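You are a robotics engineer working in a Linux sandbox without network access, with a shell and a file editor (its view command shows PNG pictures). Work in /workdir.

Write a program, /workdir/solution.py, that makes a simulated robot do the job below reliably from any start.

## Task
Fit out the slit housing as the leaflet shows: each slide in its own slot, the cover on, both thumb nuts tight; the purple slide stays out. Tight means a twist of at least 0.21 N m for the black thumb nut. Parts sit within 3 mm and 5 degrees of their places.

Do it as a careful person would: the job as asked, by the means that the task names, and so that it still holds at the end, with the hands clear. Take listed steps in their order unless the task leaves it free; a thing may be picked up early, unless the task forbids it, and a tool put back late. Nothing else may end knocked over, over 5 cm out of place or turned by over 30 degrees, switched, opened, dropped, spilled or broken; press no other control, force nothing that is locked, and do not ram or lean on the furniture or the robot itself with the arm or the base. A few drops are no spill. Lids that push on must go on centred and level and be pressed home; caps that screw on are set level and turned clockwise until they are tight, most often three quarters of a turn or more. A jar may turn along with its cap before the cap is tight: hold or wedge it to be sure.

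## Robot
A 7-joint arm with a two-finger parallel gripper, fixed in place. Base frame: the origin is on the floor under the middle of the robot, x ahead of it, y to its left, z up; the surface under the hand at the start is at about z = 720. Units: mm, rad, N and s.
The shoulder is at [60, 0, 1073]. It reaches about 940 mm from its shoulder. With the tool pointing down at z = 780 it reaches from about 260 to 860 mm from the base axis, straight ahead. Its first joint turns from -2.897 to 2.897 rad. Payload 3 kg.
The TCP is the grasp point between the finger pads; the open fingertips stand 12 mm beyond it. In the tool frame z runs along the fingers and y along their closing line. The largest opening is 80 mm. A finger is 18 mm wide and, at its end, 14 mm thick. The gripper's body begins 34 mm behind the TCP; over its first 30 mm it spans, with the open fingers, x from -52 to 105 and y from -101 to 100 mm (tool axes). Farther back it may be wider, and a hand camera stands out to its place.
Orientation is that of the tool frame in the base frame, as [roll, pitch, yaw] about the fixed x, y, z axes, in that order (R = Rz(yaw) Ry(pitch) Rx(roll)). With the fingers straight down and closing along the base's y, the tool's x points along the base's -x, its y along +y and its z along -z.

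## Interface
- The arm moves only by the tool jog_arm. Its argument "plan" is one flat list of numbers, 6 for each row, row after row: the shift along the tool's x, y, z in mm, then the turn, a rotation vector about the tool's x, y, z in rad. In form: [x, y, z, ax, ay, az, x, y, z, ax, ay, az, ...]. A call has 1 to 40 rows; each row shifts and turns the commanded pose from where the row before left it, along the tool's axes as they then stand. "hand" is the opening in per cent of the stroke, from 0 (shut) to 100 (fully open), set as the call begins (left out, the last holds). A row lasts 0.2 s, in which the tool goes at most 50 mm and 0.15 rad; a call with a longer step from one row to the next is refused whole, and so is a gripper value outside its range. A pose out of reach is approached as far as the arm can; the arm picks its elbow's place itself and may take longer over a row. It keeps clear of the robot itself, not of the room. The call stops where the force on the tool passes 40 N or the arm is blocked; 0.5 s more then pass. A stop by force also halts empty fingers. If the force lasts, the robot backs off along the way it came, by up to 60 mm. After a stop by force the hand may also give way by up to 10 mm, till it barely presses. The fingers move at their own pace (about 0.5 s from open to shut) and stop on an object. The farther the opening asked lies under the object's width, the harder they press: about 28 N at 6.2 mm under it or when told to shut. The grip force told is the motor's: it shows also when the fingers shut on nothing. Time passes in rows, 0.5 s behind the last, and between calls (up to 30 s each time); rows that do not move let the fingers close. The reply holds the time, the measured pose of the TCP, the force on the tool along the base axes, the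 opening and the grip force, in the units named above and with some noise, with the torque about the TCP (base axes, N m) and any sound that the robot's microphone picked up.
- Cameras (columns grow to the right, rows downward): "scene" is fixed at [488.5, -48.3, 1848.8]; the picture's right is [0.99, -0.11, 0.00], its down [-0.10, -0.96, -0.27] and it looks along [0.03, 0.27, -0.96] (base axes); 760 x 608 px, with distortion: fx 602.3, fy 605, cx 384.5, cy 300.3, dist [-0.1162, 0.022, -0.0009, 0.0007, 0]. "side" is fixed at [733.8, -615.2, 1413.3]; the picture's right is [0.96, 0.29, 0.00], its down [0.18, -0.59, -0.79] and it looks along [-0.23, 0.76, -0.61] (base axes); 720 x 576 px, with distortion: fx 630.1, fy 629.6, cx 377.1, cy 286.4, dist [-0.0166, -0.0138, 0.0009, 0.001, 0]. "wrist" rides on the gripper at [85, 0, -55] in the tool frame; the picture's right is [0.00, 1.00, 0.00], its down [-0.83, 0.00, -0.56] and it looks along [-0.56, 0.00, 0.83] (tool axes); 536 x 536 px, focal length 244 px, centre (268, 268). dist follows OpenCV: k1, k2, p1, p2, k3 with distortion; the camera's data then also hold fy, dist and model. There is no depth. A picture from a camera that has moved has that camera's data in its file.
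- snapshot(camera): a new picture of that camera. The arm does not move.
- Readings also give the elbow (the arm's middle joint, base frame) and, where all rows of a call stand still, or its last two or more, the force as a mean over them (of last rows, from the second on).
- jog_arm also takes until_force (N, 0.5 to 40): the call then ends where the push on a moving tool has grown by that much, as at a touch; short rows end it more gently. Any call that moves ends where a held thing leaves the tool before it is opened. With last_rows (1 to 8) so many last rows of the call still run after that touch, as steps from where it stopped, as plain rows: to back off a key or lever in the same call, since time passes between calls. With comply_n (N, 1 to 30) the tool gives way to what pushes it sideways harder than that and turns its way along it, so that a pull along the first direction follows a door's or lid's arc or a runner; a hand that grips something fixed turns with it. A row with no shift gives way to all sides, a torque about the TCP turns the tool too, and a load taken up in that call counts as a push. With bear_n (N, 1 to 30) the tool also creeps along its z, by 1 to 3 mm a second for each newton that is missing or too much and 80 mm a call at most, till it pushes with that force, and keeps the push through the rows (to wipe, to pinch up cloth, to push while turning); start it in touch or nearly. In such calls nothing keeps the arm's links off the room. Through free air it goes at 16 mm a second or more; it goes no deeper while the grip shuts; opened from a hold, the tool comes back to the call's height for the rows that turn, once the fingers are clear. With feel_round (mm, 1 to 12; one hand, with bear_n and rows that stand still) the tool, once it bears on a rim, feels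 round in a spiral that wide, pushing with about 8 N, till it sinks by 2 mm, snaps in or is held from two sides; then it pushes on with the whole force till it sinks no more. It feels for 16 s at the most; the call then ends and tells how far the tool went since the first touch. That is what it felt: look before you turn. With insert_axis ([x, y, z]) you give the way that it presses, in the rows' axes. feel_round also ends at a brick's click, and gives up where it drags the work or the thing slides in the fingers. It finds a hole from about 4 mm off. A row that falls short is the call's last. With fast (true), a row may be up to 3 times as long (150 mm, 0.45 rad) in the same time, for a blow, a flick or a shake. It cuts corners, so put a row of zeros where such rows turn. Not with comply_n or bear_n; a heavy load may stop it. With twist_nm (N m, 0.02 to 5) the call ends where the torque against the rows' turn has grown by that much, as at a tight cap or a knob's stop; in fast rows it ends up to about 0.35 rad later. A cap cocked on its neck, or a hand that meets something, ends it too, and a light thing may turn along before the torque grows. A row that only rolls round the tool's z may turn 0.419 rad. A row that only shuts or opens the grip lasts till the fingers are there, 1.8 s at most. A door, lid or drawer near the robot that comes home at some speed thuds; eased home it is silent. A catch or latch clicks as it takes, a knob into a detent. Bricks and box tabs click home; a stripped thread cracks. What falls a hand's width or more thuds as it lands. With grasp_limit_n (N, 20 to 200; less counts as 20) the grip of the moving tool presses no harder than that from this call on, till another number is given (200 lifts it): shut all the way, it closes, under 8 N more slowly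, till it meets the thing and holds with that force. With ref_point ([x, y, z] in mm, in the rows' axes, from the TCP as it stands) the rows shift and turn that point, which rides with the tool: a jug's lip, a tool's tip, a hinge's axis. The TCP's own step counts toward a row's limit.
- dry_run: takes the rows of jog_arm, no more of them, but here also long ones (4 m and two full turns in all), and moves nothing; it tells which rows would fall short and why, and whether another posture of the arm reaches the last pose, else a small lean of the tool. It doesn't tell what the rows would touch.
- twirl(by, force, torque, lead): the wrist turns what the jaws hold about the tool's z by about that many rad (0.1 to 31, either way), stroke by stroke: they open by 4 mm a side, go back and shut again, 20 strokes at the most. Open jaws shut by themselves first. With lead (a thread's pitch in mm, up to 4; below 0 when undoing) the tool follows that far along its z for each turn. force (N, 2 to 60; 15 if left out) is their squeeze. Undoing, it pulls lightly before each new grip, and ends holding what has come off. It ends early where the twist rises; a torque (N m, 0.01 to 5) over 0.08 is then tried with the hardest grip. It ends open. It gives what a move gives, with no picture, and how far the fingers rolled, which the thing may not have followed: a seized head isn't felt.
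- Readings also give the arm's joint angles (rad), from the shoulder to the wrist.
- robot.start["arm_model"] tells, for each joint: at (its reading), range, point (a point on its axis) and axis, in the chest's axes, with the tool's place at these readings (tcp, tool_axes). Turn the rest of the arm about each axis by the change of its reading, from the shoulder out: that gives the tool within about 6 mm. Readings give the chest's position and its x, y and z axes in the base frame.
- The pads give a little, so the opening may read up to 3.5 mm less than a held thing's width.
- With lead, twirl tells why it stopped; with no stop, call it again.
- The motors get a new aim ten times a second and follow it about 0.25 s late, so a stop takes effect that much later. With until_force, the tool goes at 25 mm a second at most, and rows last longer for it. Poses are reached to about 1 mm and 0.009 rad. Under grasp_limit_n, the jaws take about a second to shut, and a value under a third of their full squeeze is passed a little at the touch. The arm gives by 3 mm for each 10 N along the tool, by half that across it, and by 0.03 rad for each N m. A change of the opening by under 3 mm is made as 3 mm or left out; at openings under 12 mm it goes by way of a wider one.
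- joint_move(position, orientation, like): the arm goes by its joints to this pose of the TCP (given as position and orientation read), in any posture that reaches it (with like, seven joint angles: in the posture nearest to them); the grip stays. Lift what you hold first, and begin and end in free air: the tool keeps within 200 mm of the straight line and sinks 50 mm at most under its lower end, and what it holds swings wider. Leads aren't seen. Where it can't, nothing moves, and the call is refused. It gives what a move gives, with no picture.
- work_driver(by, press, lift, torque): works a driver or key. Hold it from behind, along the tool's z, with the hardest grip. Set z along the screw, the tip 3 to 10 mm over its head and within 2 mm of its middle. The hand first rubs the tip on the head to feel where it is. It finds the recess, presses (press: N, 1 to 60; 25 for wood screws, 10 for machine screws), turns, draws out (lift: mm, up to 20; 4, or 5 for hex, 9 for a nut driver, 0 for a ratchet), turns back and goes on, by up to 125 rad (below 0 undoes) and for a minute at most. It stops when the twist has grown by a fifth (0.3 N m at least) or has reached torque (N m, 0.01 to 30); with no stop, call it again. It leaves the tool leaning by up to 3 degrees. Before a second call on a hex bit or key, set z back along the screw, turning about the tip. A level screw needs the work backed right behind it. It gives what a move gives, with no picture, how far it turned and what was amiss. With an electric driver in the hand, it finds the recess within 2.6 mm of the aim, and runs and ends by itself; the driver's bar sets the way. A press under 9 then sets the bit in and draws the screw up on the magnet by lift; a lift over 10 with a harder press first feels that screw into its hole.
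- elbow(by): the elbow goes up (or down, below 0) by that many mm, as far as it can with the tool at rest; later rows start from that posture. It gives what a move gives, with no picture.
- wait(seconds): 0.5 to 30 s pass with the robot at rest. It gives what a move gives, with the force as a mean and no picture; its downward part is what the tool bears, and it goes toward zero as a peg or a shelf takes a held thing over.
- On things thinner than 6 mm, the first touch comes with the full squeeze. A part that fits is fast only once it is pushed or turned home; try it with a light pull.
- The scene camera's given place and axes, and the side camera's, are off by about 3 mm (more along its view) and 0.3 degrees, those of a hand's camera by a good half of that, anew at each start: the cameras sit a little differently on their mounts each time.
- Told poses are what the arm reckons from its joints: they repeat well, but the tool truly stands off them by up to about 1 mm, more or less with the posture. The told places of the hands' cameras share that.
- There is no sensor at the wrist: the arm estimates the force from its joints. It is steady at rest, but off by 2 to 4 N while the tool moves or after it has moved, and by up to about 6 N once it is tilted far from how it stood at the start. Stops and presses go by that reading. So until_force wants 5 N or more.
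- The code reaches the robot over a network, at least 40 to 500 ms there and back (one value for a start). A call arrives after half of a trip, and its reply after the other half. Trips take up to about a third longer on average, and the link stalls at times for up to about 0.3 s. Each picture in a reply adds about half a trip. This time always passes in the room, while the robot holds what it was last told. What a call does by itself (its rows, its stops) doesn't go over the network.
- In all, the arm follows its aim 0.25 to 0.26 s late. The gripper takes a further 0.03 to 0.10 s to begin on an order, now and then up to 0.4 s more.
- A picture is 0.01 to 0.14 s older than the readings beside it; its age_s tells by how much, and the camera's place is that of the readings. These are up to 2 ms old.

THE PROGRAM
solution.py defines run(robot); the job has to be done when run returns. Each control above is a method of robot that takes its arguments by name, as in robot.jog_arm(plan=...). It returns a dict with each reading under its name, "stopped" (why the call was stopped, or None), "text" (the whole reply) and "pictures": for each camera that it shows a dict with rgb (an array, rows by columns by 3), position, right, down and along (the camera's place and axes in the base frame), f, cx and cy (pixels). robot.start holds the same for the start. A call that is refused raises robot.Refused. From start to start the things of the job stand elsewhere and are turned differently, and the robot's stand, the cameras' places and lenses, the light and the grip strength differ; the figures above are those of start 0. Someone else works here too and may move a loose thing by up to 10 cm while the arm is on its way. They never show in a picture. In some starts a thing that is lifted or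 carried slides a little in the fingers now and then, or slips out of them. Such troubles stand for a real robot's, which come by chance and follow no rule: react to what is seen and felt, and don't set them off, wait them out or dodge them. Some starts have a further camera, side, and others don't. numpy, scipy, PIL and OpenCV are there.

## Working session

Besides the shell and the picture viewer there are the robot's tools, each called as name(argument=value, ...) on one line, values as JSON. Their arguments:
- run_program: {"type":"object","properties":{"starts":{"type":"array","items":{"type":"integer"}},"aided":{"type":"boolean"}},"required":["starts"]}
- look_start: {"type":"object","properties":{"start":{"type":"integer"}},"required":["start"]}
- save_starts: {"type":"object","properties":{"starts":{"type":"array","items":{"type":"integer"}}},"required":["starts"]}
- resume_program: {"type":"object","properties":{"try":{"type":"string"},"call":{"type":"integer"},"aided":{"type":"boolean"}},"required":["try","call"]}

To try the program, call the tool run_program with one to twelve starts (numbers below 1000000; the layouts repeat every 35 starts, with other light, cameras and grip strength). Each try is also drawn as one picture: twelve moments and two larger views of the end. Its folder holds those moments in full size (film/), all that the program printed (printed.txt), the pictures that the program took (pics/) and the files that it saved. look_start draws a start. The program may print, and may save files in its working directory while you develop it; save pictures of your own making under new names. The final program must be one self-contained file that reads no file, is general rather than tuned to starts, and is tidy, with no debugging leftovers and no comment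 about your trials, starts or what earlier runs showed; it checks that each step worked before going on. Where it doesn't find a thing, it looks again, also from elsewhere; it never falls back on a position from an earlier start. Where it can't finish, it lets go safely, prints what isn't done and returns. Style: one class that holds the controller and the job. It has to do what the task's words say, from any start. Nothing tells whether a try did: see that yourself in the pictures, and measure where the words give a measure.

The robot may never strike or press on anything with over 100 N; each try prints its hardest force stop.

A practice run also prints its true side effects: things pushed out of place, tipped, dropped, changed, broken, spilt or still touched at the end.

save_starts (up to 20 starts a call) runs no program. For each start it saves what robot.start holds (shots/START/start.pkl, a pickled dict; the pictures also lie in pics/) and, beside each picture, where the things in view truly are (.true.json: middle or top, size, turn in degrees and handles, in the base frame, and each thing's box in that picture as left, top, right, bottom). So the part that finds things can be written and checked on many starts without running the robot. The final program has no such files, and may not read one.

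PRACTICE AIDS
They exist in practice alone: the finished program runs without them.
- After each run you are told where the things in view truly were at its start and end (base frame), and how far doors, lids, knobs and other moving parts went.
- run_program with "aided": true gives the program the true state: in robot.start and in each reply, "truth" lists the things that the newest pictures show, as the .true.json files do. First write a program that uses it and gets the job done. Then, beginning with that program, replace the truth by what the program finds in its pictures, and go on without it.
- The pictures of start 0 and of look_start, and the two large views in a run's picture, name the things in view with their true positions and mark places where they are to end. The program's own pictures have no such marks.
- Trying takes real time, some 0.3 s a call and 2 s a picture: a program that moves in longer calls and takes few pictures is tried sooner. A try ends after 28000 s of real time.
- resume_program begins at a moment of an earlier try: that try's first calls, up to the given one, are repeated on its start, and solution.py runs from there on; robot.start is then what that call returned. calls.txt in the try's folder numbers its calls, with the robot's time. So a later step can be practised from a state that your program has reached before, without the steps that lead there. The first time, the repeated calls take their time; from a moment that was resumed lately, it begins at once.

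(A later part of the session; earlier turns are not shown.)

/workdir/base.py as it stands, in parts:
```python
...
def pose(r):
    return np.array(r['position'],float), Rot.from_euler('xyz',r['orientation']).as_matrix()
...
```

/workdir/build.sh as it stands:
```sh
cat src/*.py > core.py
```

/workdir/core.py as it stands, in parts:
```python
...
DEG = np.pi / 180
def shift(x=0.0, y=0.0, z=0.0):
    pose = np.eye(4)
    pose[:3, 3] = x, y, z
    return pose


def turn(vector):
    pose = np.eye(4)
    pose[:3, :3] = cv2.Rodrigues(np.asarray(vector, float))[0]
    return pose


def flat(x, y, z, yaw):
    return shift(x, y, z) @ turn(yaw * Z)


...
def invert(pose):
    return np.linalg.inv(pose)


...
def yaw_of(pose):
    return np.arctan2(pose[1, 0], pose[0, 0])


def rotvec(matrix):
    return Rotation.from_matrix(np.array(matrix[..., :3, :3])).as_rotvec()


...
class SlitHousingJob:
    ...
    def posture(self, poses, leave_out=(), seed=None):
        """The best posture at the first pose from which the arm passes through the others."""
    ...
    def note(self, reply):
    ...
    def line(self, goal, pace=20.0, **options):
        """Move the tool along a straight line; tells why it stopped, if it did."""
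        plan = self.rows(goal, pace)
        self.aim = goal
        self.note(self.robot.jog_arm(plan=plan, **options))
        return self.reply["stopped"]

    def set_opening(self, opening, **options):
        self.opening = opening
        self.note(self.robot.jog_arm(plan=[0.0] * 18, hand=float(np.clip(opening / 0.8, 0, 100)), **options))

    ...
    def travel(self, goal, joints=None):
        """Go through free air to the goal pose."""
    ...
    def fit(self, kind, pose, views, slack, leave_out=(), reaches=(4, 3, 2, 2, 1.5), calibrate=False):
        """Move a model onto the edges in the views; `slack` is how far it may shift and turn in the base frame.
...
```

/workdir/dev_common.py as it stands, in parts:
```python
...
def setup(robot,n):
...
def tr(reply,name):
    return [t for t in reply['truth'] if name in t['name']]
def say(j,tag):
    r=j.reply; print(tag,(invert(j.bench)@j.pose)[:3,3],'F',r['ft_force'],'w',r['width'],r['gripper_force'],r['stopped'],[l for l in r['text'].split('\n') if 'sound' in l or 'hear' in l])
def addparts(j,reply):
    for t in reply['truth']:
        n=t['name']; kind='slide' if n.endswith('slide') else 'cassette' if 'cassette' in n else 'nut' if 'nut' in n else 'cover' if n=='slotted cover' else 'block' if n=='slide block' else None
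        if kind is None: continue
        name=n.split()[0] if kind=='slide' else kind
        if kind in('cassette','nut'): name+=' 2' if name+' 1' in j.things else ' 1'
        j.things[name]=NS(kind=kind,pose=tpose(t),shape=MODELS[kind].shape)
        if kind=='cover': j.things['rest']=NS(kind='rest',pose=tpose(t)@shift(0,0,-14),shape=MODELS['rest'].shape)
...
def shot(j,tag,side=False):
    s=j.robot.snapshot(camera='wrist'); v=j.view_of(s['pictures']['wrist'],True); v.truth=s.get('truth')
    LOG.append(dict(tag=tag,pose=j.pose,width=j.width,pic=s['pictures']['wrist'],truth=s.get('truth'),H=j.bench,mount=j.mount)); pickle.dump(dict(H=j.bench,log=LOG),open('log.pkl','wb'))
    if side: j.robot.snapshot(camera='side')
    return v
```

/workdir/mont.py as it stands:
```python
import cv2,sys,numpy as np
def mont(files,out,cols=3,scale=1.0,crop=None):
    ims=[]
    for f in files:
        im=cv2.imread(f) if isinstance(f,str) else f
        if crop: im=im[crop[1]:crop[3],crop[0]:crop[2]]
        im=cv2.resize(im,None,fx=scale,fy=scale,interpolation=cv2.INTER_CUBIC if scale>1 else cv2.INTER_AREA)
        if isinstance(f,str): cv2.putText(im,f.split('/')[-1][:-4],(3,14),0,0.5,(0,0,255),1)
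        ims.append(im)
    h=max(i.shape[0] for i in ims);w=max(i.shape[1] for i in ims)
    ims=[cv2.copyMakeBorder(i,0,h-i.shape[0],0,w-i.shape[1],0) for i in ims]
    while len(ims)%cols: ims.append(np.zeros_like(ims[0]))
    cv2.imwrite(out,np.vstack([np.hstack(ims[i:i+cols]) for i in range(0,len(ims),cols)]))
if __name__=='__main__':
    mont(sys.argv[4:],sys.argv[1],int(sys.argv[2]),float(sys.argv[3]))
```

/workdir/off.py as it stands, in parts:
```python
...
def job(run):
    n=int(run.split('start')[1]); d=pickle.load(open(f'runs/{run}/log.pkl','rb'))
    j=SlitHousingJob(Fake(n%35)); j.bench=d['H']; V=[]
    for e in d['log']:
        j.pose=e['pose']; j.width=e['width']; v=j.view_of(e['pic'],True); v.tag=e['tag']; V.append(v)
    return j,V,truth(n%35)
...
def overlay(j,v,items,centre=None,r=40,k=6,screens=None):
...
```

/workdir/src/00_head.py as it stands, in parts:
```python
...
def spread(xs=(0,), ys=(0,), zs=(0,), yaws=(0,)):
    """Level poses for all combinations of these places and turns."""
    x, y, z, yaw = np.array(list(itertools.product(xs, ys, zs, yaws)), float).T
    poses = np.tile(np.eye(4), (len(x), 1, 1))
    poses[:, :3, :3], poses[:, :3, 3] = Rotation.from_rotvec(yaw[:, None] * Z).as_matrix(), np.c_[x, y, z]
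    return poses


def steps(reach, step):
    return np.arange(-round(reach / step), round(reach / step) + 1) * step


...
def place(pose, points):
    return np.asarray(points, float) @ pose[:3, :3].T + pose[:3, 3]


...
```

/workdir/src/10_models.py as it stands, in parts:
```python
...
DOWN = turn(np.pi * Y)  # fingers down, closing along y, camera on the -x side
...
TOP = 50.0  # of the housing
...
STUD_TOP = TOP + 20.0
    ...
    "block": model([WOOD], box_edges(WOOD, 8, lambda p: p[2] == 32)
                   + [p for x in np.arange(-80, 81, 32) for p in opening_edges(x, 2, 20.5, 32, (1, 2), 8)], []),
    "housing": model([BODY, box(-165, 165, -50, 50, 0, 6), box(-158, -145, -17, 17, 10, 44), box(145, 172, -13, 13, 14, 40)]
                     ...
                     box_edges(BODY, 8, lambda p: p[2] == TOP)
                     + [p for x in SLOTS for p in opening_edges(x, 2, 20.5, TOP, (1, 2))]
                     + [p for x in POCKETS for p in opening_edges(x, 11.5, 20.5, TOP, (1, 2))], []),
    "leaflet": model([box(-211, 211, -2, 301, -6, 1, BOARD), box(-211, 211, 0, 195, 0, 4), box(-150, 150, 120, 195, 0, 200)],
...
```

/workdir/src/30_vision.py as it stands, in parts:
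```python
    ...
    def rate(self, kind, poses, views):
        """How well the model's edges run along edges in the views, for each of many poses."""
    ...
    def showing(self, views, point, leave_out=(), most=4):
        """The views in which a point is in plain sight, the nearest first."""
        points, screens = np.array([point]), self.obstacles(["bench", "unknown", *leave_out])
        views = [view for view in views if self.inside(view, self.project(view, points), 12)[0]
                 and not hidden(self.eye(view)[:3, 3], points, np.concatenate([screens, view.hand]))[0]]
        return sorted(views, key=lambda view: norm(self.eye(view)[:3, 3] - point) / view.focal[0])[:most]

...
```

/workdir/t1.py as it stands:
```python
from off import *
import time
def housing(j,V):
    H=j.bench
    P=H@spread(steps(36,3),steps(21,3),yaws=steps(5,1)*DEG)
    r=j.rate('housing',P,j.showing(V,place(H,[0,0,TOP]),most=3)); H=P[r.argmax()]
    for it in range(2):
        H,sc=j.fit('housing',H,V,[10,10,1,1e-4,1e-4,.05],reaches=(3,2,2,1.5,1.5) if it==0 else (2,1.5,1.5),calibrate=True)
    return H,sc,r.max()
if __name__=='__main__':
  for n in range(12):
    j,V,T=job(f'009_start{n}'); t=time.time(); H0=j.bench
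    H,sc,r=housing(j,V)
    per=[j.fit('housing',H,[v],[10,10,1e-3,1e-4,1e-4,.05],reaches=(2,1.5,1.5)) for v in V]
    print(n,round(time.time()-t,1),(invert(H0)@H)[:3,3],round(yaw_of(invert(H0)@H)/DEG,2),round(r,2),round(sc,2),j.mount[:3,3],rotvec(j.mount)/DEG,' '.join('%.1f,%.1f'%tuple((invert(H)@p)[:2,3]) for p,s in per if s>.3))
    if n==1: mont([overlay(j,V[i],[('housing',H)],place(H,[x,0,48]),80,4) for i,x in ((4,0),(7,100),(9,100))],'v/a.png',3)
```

View /workdir/v/a.png

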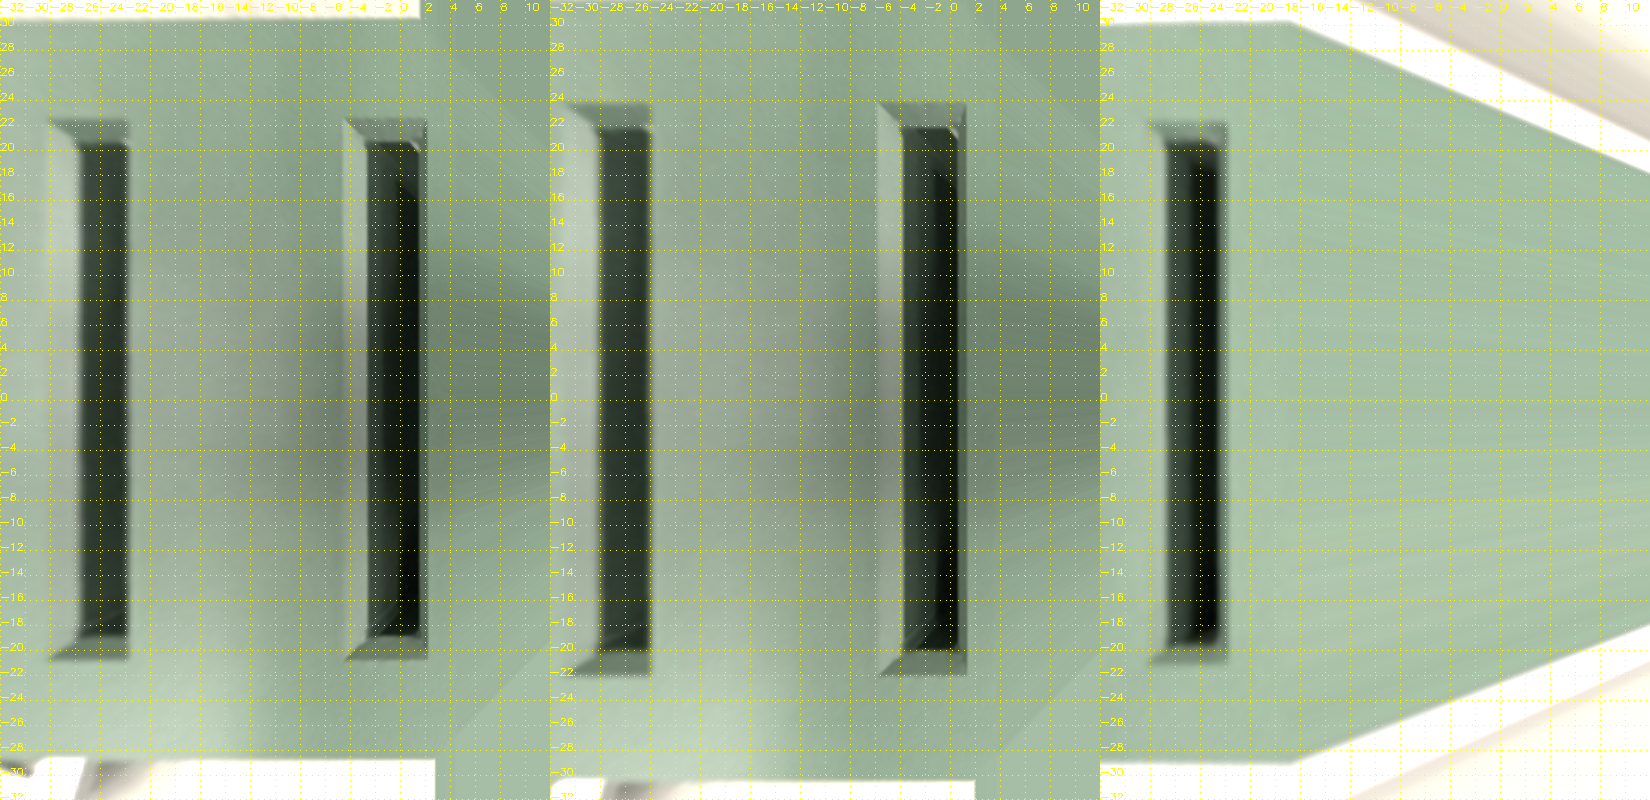

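```bash
cd /workdir; sed -i 's/opening_edges(x, 2, 20.5, TOP, (1, 2))/opening_edges(x, 2.1, 20.65, TOP, (1.25, 1.25))/; s/opening_edges(x, 11.5, 20.5, TOP, (1, 2))/opening_edges(x, 11.6, 20.65, TOP, (1.25, 1.25))/; s/opening_edges(x, 2, 20.5, 32, (1, 2), 8)/opening_edges(x, 2.1, 20.65, 32, (1.25, 1.25), 8)/' src/10_models.py; sh build.sh
cat > dev1.py <<'E'
def best(j,Ts):
    c=[j.posture([shift(0,0,60)@T,T])[1] for T in Ts]; print(np.round(c,2)); return Ts[int(np.argmin(c))]
def grab(j,name,Gs,opening,slack=[5,5,.5,1e-4,1e-4,.1]):
    th=j.things[name]; P=th.pose; T=best(j,[P@G for G in Gs]); G=invert(P)@T
    j.set_opening(opening); j.travel(shift(0,0,50)@T); v=shot(j,'pre '+name)
    P2,sc=j.fit(th.kind,P,[v],slack,[name]); print('fit',sc,(invert(P)@P2)[:3,3],rotvec(invert(P)@P2)/DEG)
    T=P2@G; j.line(shift(0,0,15)@T); j.line(T,5); say(j,'down')
    j.set_opening(0); say(j,'shut'); j.held=name; j.in_hand=invert(j.pose)@P2
    j.line(shift(0,0,70)@j.aim,10); say(j,'lift'); v=shot(j,'lift '+name)
    P3,sc=j.fit(th.kind,j.pose@j.in_hand,[v],[2,2,2,.03,.03,.03],[name]); d=invert(j.pose@j.in_hand)@P3; print('inhand',sc,d[:3,3],rotvec(d)/DEG)
def run(robot):
    j,H,V=setup(robot,9); addparts(j,robot.start)
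    name='cassette 2'
    grab(j,name,[shift(0,0,50)@turn(a*DEG*Z)@DOWN for a in (90,270)],30)
    T=best(j,[H@flat(-81.5,0,TOP+6,a)@invert(j.in_hand) for a in (0,np.pi)])
    j.travel(shift(0,0,40)@T); j.line(T,10); v=shot(j,'over')
    H2,s2=j.fit('housing',H,[v],[2,2,1,.005,.005,.02],['housing']); print(s2,(invert(H)@H2)[:3,3],(invert(H2)@j.pose@j.in_hand)[:3,3])
    j.line(shift(0,0,-44)@j.aim,2,until_force=6); say(j,'in'); print((invert(H)@j.pose@j.in_hand)[:3,3])
    j.set_opening(30); j.things[name].pose=j.pose@j.in_hand; j.held=None; j.line(shift(0,0,60)@j.aim); v=shot(j,'up'); print(tr({'truth':v.truth},'cass'))
    name='cover'
    grab(j,name,[shift(0,0,12.5)@turn(a*DEG*Z)@DOWN for a in (0,180)],70)
    T=best(j,[H@flat(0,0,TOP+29,a)@invert(j.in_hand) for a in (0,np.pi)])
    j.travel(shift(0,0,40)@T); j.line(T,10); v=shot(j,'over',True)
    H2,s2=j.fit('housing',H,[v],[2,2,1,.005,.005,.02],['housing']); print(s2,(invert(H)@H2)[:3,3],(invert(H2)@j.pose@j.in_hand)[:3,3],rotvec(invert(H)@j.pose@j.in_hand)/DEG)
    j.line(shift(0,0,-32)@j.aim,2,until_force=6); say(j,'in'); print((invert(H)@j.pose@j.in_hand)[:3,3],j.reply['wrist_torque']); shot(j,'in',True)
    j.set_opening(70); j.things[name].pose=j.pose@j.in_hand; j.held=None; j.line(shift(0,0,60)@j.aim); v=shot(j,'up',True); print(tr({'truth':v.truth},'cover'))
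    name='nut 2'
    grab(j,name,[shift(0,0,25)@turn(a*DEG*Z)@DOWN for a in range(0,360,45)],44)
    T=best(j,[H@flat(127.5,0,STUD_TOP+5,a*DEG)@invert(j.in_hand) for a in range(0,360,45)])
    j.travel(shift(0,0,40)@T); j.line(T,10); v=shot(j,'over',True)
    j.line(shift(0,0,-20)@j.aim,2,until_force=6); say(j,'in'); print((invert(H)@j.pose@j.in_hand)[:3,3]); shot(j,'in',True)
    for k in range(3):
        j.note(robot.twirl(by=31,force=15,torque=0.25,lead=1.0)); print(j.reply['text']); say(j,'tw'); v=shot(j,'tw'); print(tr({'truth':v.truth},'nut'))
E
cat core.py dev_common.py dev1.py > solution.py
```

```text
(no output)
```

run_program(starts=[9], aided=true)

```text
start 9: the program ran to its end; ended at 288 s after 70 calls; force stops 0; side effects: none; picture: runs/012_start9/film.png
truly, at the start (base frame, mm): yellow attenuator slide middle [384.0, 132.0, 725.0], turned -173.0 degrees; green nickel filter slide middle [359.0, 244.0, 728.0], turned 45.0 degrees; red divergence slit slide middle [69.0, 515.0, 725.0], turned 118.0 degrees; blue beam mask slide middle [253.0, 340.0, 725.0], turned 144.0 degrees; white scatter slit slide middle [402.0, 575.0, 725.0], turned 66.0 degrees; brass foil cassette middle [152.0, 621.0, 749.0], turned -11.0 degrees; brass foil cassette middle [306.0, 506.0, 749.0], turned -60.0 degrees; slotted cover middle [695.0, 58.0, 737.0], turned 54.0 degrees; black thumb nut middle [774.0, -41.0, 733.0], turned -23.0 degrees; black thumb nut middle [558.0, 57.0, 733.0], turned 93.0 degrees; purple pinhole slide middle [215.0, 485.0, 759.0], turned -45.0 degrees; slide block middle [226.0, 474.0, 736.0], turned -45.0 degrees
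truly, at the end (base frame, mm): yellow attenuator slide middle [384.0, 132.0, 725.0], turned -173.0 degrees; green nickel filter slide middle [359.0, 244.0, 728.0], turned 45.0 degrees; red divergence slit slide middle [69.0, 515.0, 725.0], turned 118.0 degrees; blue beam mask slide middle [253.0, 340.0, 725.0], turned 144.0 degrees; white scatter slit slide middle [402.0, 575.0, 725.0], turned 66.0 degrees; brass foil cassette middle [152.0, 621.0, 749.0], turned -11.0 degrees; brass foil cassette middle [385.0, 315.0, 766.0], turned 135.0 degrees; slotted cover middle [442.0, 257.0, 773.0], turned -45.0 degrees; black thumb nut middle [774.0, -41.0, 733.0], turned -23.0 degrees; black thumb nut middle [532.0, 168.0, 789.0], turned -140.0 degrees; leaflet middle [600.0, 374.0, 853.0], turned -45.0 degrees; cover rest middle [695.0, 58.0, 727.0], turned -36.0 degrees; slide block middle [226.0, 474.0, 736.0], turned -45.0 degrees

[127.54  -0.15  64.29]
clock: 161.0
position: [532.1, 167.2, 804.8]
orientation: [-3.131, -0.007, 1.043]
ft_force: [1.5, -0.3, 0.1]
mean force: [1.32, -0.16, -0.02]
wrist_torque: [-0.2, 0.14, 0.06]
width: 41.8
gripper_force: 0.0
joint angles: [0.902, 0.438, -0.501, 2.356, 0.522, 0.449, 2.061]
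elbow: [215.1, 131.9, 1328.0]
chest position: [-0.0, -0.1, 1073.1]
chest axes: [[1.0, 0.0, 0.0], [0.0, 1.0, 0.0], [0.0, 0.0, 1.0]]
fingers rolled: 19.373
strokes: 7
tw [127.55  -0.32  85.31] F [1.5, -0.3, 0.1] w 41.8 0.0 None []
[{'name': 'black thumb nut', 'centre': [774.0, -41.0, 733.0], 'size': [28.0, 28.0, 26.0], 'yaw': -23.0, 'tilt': 0, 'foot_top_z': [720.0, 746.0]}, {'name': 'black thumb nut', 'centre': [532.0, 168.0, 793.0], 'size': [28.0, 28.0, 26.0], 'yaw': -165.0, 'tilt': 0, 'foot_top_z': [780.0, 806.0]}]
clock: 222.1
position: [532.3, 167.6, 803.0]
orientation: [-3.138, -0.012, 1.033]
ft_force: [1.6, 1.0, -0.3]
mean force: [1.63, 0.85, 0.0]
wrist_torque: [-0.11, 0.21, 0.07]
width: 41.8
gripper_force: 0.1
joint angles: [0.88, 0.438, -0.476, 2.361, 0.515, 0.428, 2.077]
elbow: [217.1, 130.0, 1327.9]
chest position: [-0.0, -0.1, 1073.1]
chest axes: [[1.0, 0.0, 0.0], [0.0, 1.0, 0.0], [0.0, 0.0, 1.0]]
fingers rolled: 15.708
strokes: 6
tw [127.41   0.1   83.51] F [1.6, 1.0, -0.3] w 41.8 0.1 None []
[{'name': 'black thumb nut', 'centre': [774.0, -41.0, 733.0], 'size': [28.0, 28.0, 26.0], 'yaw': -23.0, 'tilt': 0, 'foot_top_z': [720.0, 746.0]}, {'name': 'black thumb nut', 'centre': [532.0, 168.0, 790.0], 'size': [28.0, 28.0, 26.0], 'yaw': 15.0, 'tilt': 0, 'foot_top_z': [776.0, 803.0]}]
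clock: 287.1
position: [532.5, 167.7, 803.3]
orientation: [-3.135, 0.002, -0.656]
ft_force: [2.4, -0.6, 0.3]
mean force: [2.38, -0.56, 0.35]
wrist_torque: [0.2, 0.26, 0.07]
width: 41.6
gripper_force: 0.1
joint angles: [-0.162, 0.428, 0.443, 2.367, -0.442, 0.415, -1.833]
elbow: [261.9, 3.1, 1330.0]
chest position: [-0.0, -0.1, 1073.1]
chest axes: [[1.0, 0.0, 0.0], [0.0, 1.0, 0.0], [0.0, 0.0, 1.0]]
fingers rolled: 4.765
strokes: 8
stopped: the twist at the wrist rose to the torque asked for
tw [127.48   0.31  83.81] F [2.4, -0.6, 0.3] w 41.6 0.1 the twist at the wrist rose to the torque asked for []
[{'name': 'black thumb nut', 'centre': [774.0, -41.0, 733.0], 'size': [28.0, 28.0, 26.0], 'yaw': -23.0, 'tilt': 0, 'foot_top_z': [720.0, 746.0]}, {'name': 'black thumb nut', 'centre': [532.0, 168.0, 789.0], 'size': [28.0, 28.0, 26.0], 'yaw': -140.0, 'tilt': 0, 'foot_top_z': [776.0, 802.0]}]
```

```bash
cd /workdir; head -24 runs/012_start9/printed.txt | cut -c1-260; python3 mont.py v/a.png 4 0.9 $(ls runs/012_start9/pics/*wrist.png | sed -n 2,13p); ls runs/012_start9 runs/012_start9/film
```

```text
[0. 0.]
fit 0.6710063008891245 [-0.23  0.34 -0.48] [ 0.    0.   -0.31]
down [-272.3    80.02   49.41] F [1.3, 1.0, 0.8] w 30.2 0.2 None []
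shut [-272.3    80.02   49.51] F [1.2, 1.0, 0.5] w 12.0 39.0 None []
lift [-272.3    79.6   119.61] F [1.7, 0.0, -1.9] w 12.0 38.9 None []
inhand 0.7583135869265396 [ 0.14  1.34 -1.04] [ 0.06 -0.01 -0.17]
[0. 0.]
0.7021021413423133 [-0.32  0.32  0.04] [-81.54   0.53  55.88]
in [-81.12  -0.49  65.41] F [1.9, -0.2, 0.5] w 12.0 39.1 stopped in row 22: the force on the tool changed by as much as was asked; the commanded pose now lies on the row's line, as far along as the tool got []
[-81.49  -0.25  15.43]
[{'name': 'brass foil cassette', 'centre': [152.0, 621.0, 749.0], 'size': [22.0, 40.0, 59.0], 'yaw': -11.0, 'tilt': 0, 'foot_top_z': [720.0, 779.0]}, {'name': 'brass foil cassette', 'centre': [385.0, 315.0, 766.0], 'size': [22.0, 40.0, 59.0], 'yaw': 135.0, 'ti
[0.   0.46]
fit 0.7533574348523062 [-0.67 -0.31 -0.46] [ 0.   -0.    0.42]
down [320.74  37.25  26.41] F [1.9, -0.2, 0.3] w 69.9 0.1 None []
shut [320.6   37.39  26.51] F [1.4, 0.0, 0.4] w 53.5 39.0 None []
lift [319.61  36.97  96.31] F [1.3, 0.1, -3.0] w 53.5 38.5 None []
inhand 0.44787996448563056 [ 0.21 -0.97 -0.33] [-1.58  0.09 -0.11]
[0. 0.]
0.3605441750542822 [-1.05  0.2   0.96] [ 0.34 -0.04 77.7 ] [ 0.    0.06 -0.13]
in [ 0.13 -0.15 62.71] F [1.3, -0.5, -1.0] w 53.5 38.9 stopped in row 16: the force on the tool changed by as much as was asked; the commanded pose now lies on the row's line, as far along as the tool got []
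[-0.25  0.16 50.26] [0.11, 0.18, 0.04]
[{'name': 'slotted cover', 'centre': [442.0, 257.0, 773.0], 'size': [290.0, 54.0, 6.0], 'yaw': -45.0, 'tilt': 0, 'foot_top_z': [770.0, 776.0]}, {'name': 'cover rest', 'centre': [695.0, 58.0, 727.0], 'size': [80.0, 222.0, 14.0], 'yaw': -36.0, 'tilt': 0, 'foot_t
[0.   0.   0.01 0.32 0.03 0.   0.   0.  ]
fit 0.6512212526496871 [ 0.32  0.83 -0.12] [-0.  0.  0.]
runs/012_start9:
calls.txt
film
film.png
log.pkl
pics
printed.txt
solution.py

runs/012_start9/film:
00_0s.png
01_13s.png
02_25s.png
03_33s.png
04_43s.png
05_55s.png
06_67s.png
07_80s.png
08_93s.png
09_98s.png
10_222s.png
11_288s.png
```

View /workdir/v/a.png

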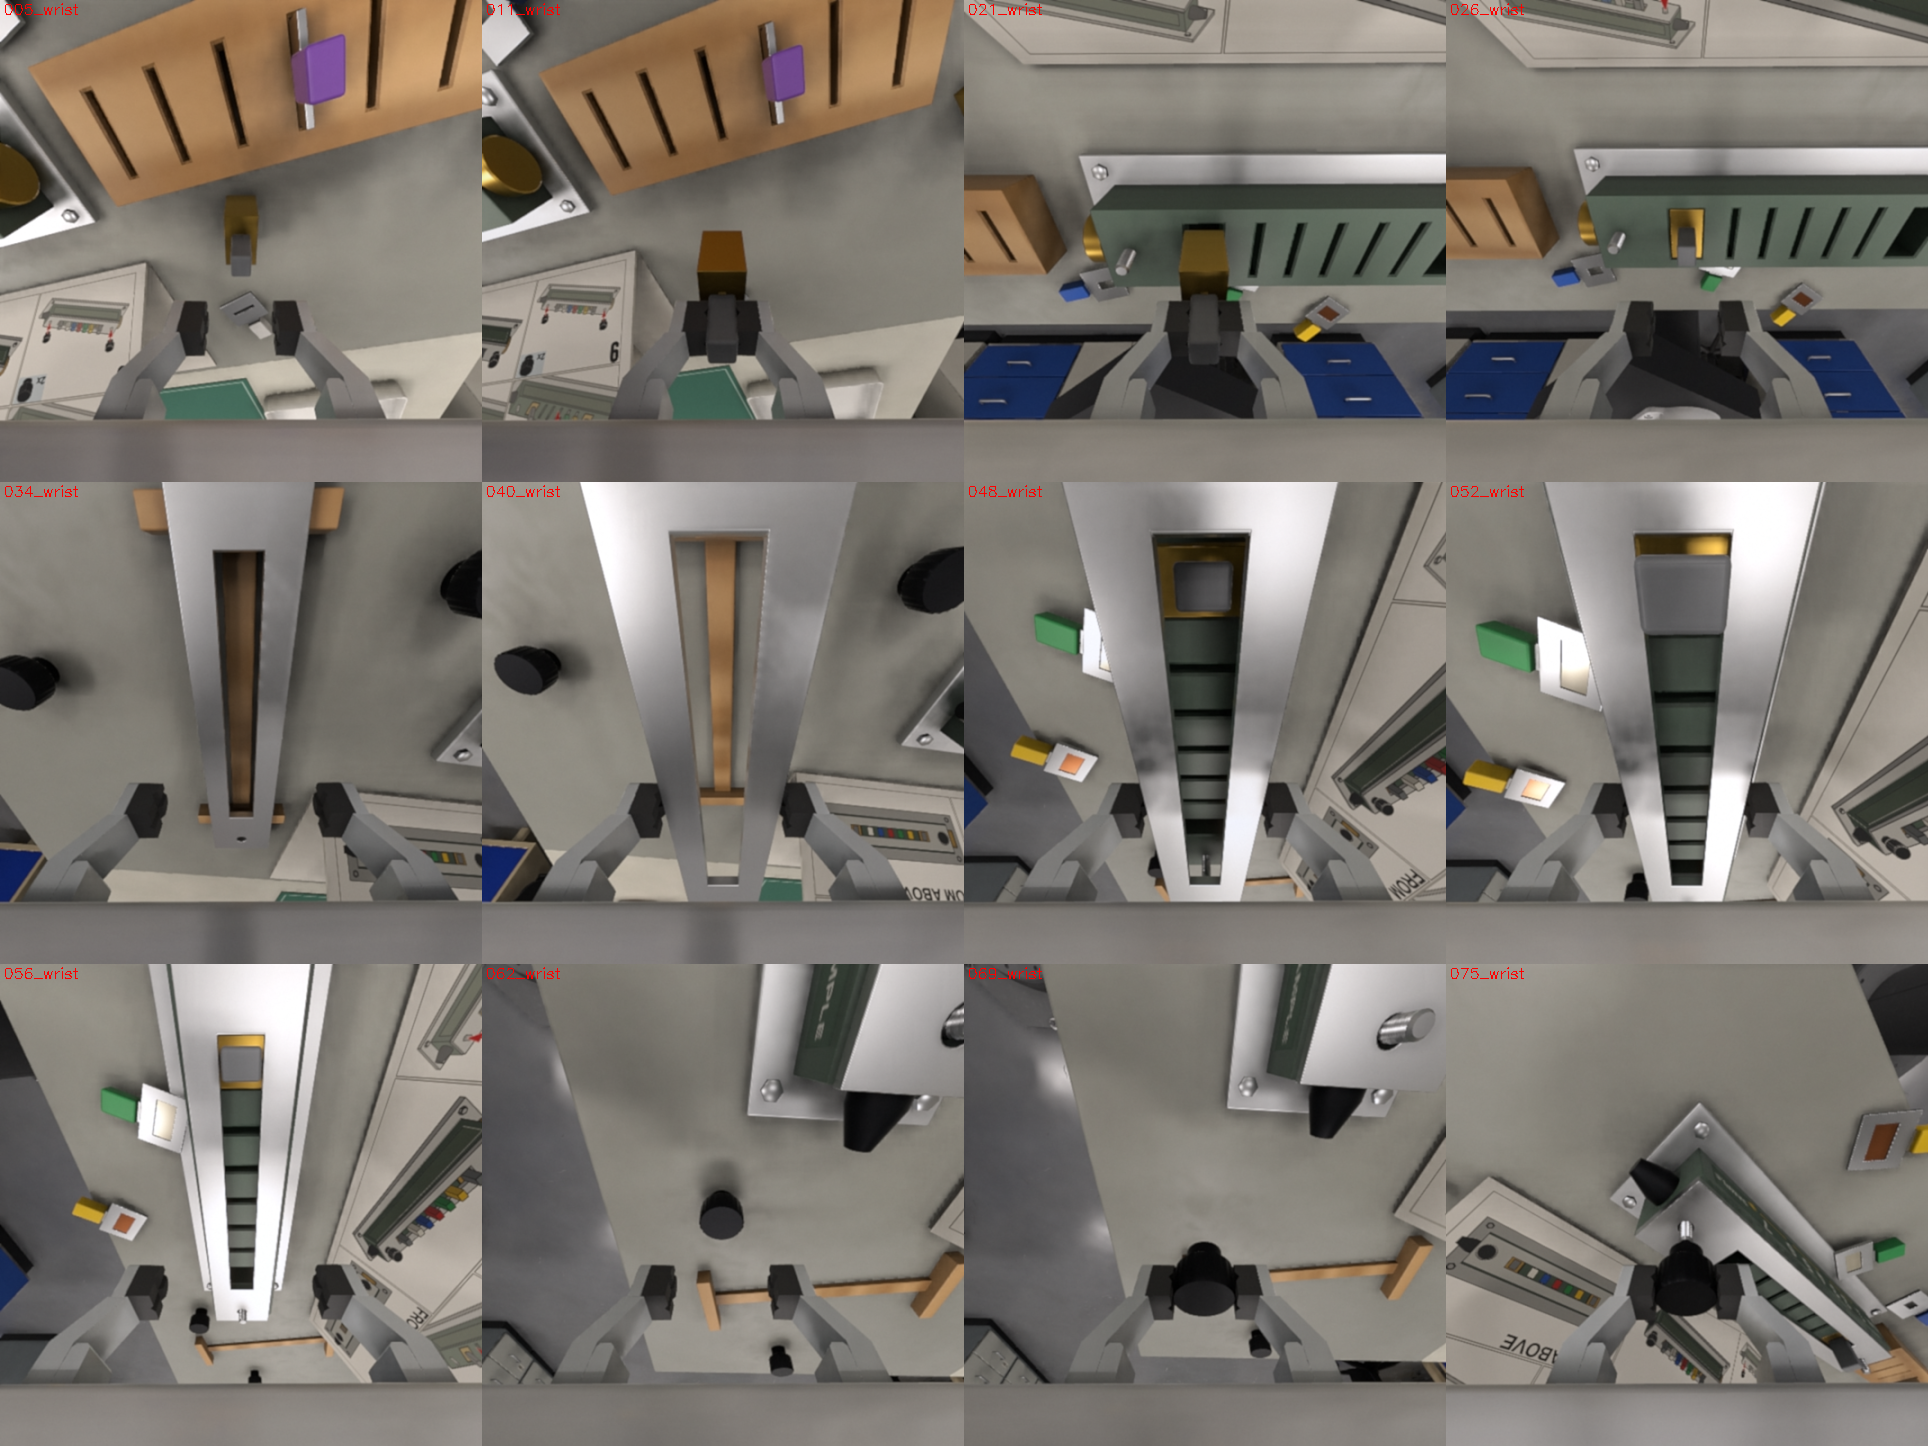

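```bash
cd /workdir; tail -4 runs/012_start9/calls.txt; cat > dev1.py <<'E'
def run(robot):
    j,H,V=setup(robot,9)
    def rd(tag):
        rs=[robot.wait(seconds=1.0) for _ in range(2)]; j.note(rs[-1])
        print(tag,round(yaw_of(j.pose),3),round(yaw_of(j.aim),3),[r['wrist_torque'][2] for r in rs],j.reply['ft_force'],j.width,j.reply['gripper_force'])
    rd('open'); print(j.reply['text']); j.set_opening(0); rd('shut')
    for k in range(16):
        j.line(j.aim@turn(0.04*Z)); t=j.reply['text']; print([l for l in t.split('\n') if l.split(':')[0] not in ('clock','position','orientation','ft_force','mean force','wrist_torque','width','gripper_force','joint angles','elbow','chest position','chest axes')],j.reply['wrist_torque'][2],end=' '); rd(k)
    j.set_opening(44); rd('open')
    print(tr(robot.snapshot(camera='wrist'),'nut'))
E
cat core.py dev_common.py dev1.py > solution.py
```

```text
67 222.1 s twirl
68 222.4 s snapshot
69 287.1 s twirl
70 287.4 s snapshot
```

resume_program(try="012_start9", call=69, aided=true)

```text
start 9: the program ran to its end; ended at 378 s after 57 calls; force stops 0; side effects: none; picture: runs/013_start9/film.png
truly, at the start (base frame, mm): yellow attenuator slide middle [384.0, 132.0, 725.0], turned -173.0 degrees; green nickel filter slide middle [359.0, 244.0, 728.0], turned 45.0 degrees; red divergence slit slide middle [69.0, 515.0, 725.0], turned 118.0 degrees; blue beam mask slide middle [253.0, 340.0, 725.0], turned 144.0 degrees; white scatter slit slide middle [402.0, 575.0, 725.0], turned 66.0 degrees; brass foil cassette middle [152.0, 621.0, 749.0], turned -11.0 degrees; brass foil cassette middle [306.0, 506.0, 749.0], turned -60.0 degrees; slotted cover middle [695.0, 58.0, 737.0], turned 54.0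 degrees; black thumb nut middle [774.0, -41.0, 733.0], turned -23.0 degrees; black thumb nut middle [558.0, 57.0, 733.0], turned 93.0 degrees; purple pinhole slide middle [215.0, 485.0, 759.0], turned -45.0 degrees; slide block middle [226.0, 474.0, 736.0], turned -45.0 degrees
truly, at the end (base frame, mm): yellow attenuator slide middle [384.0, 132.0, 725.0], turned -173.0 degrees; green nickel filter slide middle [359.0, 244.0, 728.0], turned 45.0 degrees; red divergence slit slide middle [69.0, 515.0, 725.0], turned 118.0 degrees; blue beam mask slide middle [253.0, 340.0, 725.0], turned 144.0 degrees; white scatter slit slide middle [402.0, 575.0, 725.0], turned 66.0 degrees; brass foil cassette middle [152.0, 621.0, 749.0], turned -11.0 degrees; brass foil cassette middle [385.0, 315.0, 766.0], turned 135.0 degrees; slotted cover middle [442.0, 257.0, 773.0], turned -45.0 degrees; black thumb nut middle [774.0, -41.0, 733.0], turned -23.0 degrees; black thumb nut middle [532.0, 168.0, 789.0], turned -145.0 degrees; leaflet middle [600.0, 374.0, 853.0], turned -45.0 degrees; cover rest middle [695.0, 58.0, 727.0], turned -36.0 degrees; slide block middle [226.0, 474.0, 736.0], turned -45.0 degrees
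29.7]
chest position: [-0.0, -0.1, 1073.1]
chest axes: [[1.0, 0.0, 0.0], [0.0, 1.0, 0.0], [0.0, 0.0, 1.0]]
shut -0.653 -0.656 [0.19, 0.19] [2.1, -1.0, 0.5] 26.5 39.0
["joints allow a turn about the tool's z of: [4.887, -2.269]"] 0.48 0 -0.693 -0.696 [0.24, 0.22] [-0.2, -1.4, -0.9] 26.5 39.1
["joints allow a turn about the tool's z of: [4.887, -2.269]"] 0.59 1 -0.728 -0.736 [0.34, 0.31] [2.8, -0.9, 0.6] 26.5 38.6
["joints allow a turn about the tool's z of: [4.887, -2.269]"] 0.44 2 -0.768 -0.776 [0.24, 0.18] [2.5, 0.6, -0.3] 26.7 39.5
["joints allow a turn about the tool's z of: [4.887, -2.443]"] 0.55 3 -0.81 -0.816 [0.35, 0.3] [1.9, 0.3, 1.1] 26.7 39.0
["joints allow a turn about the tool's z of: [4.712, -2.443]"] 0.45 4 -0.853 -0.856 [0.32, 0.24] [1.0, 0.0, 0.5] 26.9 38.5
["joints allow a turn about the tool's z of: [4.712, -2.443]"] 0.49 5 -0.89 -0.896 [0.31, 0.32] [1.9, -0.6, 0.7] 27.1 39.2
["joints allow a turn about the tool's z of: [4.712, -2.443]"] 0.54 6 -0.932 -0.936 [0.42, 0.29] [2.0, -0.3, 2.5] 27.1 39.0
["joints allow a turn about the tool's z of: [4.712, -2.618]"] 0.4 7 -0.976 -0.976 [0.2, 0.19] [0.7, -0.5, 1.8] 27.1 39.0
["joints allow a turn about the tool's z of: [4.538, -2.618]"] 0.29 8 -1.014 -1.016 [0.14, 0.06] [2.1, 0.6, 0.7] 26.9 38.8
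["joints allow a turn about the tool's z of: [4.538, -2.618]"] 0.32 9 -1.06 -1.056 [0.13, 0.1] [1.7, -0.2, 0.3] 26.9 39.2
["joints allow a turn about the tool's z of: [4.538, -2.618]"] 0.09 10 -1.098 -1.096 [0.02, -0.03] [2.7, -0.4, 1.0] 26.7 39.4
["joints allow a turn about the tool's z of: [4.538, -2.793]"] 0.09 11 -1.138 -1.136 [-0.06, -0.04] [2.2, 0.0, 1.2] 26.5 39.0
["joints allow a turn about the tool's z of: [4.363, -2.793]"] 0.32 12 -1.175 -1.176 [0.2, 0.14] [2.5, 0.3, 0.5] 26.5 38.8
["joints allow a turn about the tool's z of: [4.363, -2.793]"] 0.44 13 -1.215 -1.216 [0.24, 0.28] [1.0, -1.7, 1.0] 26.5 38.7
["joints allow a turn about the tool's z of: [4.363, -2.793]"] 0.53 14 -1.248 -1.256 [0.37, 0.35] [2.3, -0.4, 1.0] 26.5 38.7
["joints allow a turn about the tool's z of: [4.363, -2.793]"] 0.56 15 -1.286 -1.296 [0.36, 0.35] [1.8, -1.5, -0.6] 26.5 38.8
open -1.295 -1.296 [0.15, 0.14] [2.0, -1.3, -0.5] 43.5 0.1
[{'name': 'black thumb nut', 'centre': [774.0, -41.0, 733.0], 'size': [28.0, 28.0, 26.0], 'yaw': -23.0, 'tilt': 0, 'foot_top_z': [720.0, 746.0]}, {'name': 'black thumb nut', 'centre': [532.0, 168.0, 789.0], 'size': [28.0, 28.0, 26.0], 'yaw': -145.0, 'tilt': 0, 'foot_top_z': [776.0, 802.0]}]
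```

```bash
cd /workdir; cat > t2.py <<'E'
from t1 import *
j,V,T=job('009_start8'); H=j.bench
P=H@spread(steps(60,3),steps(21,3),yaws=steps(5,1)*DEG)
r=j.rate('housing',P,j.showing(V,place(H,[0,0,TOP]),most=3))
for i in np.argsort(-r)[:8]: print(round(r[i],2),(invert(H)@P[i])[:3,3],round(yaw_of(invert(H)@P[i])/DEG,1))
print([ (t['name'],place(invert(H),t['centre'])) for t in T if 'block' in t['name']])
H,sc,r=housing(j,V)
mont([overlay(j,V[i],[('housing',H)],place(H,[0,0,48]),160,3) for i in (4,7)],'v/a.png',3)
E
python3 t2.py
```

```text
0.44 [-3. -3.  0.] 0.0
0.43 [ -3. -12.   0.] 0.0
0.42 [-3. -3.  0.] -1.0
0.41 [-3. -9.  0.] 1.0
0.41 [-3. -3.  0.] 1.0
0.41 [-3. -6.  0.] -3.0
0.41 [ 0. -3.  0.] 0.0
0.4 [ -3. -12.   0.] 1.0
[]
```

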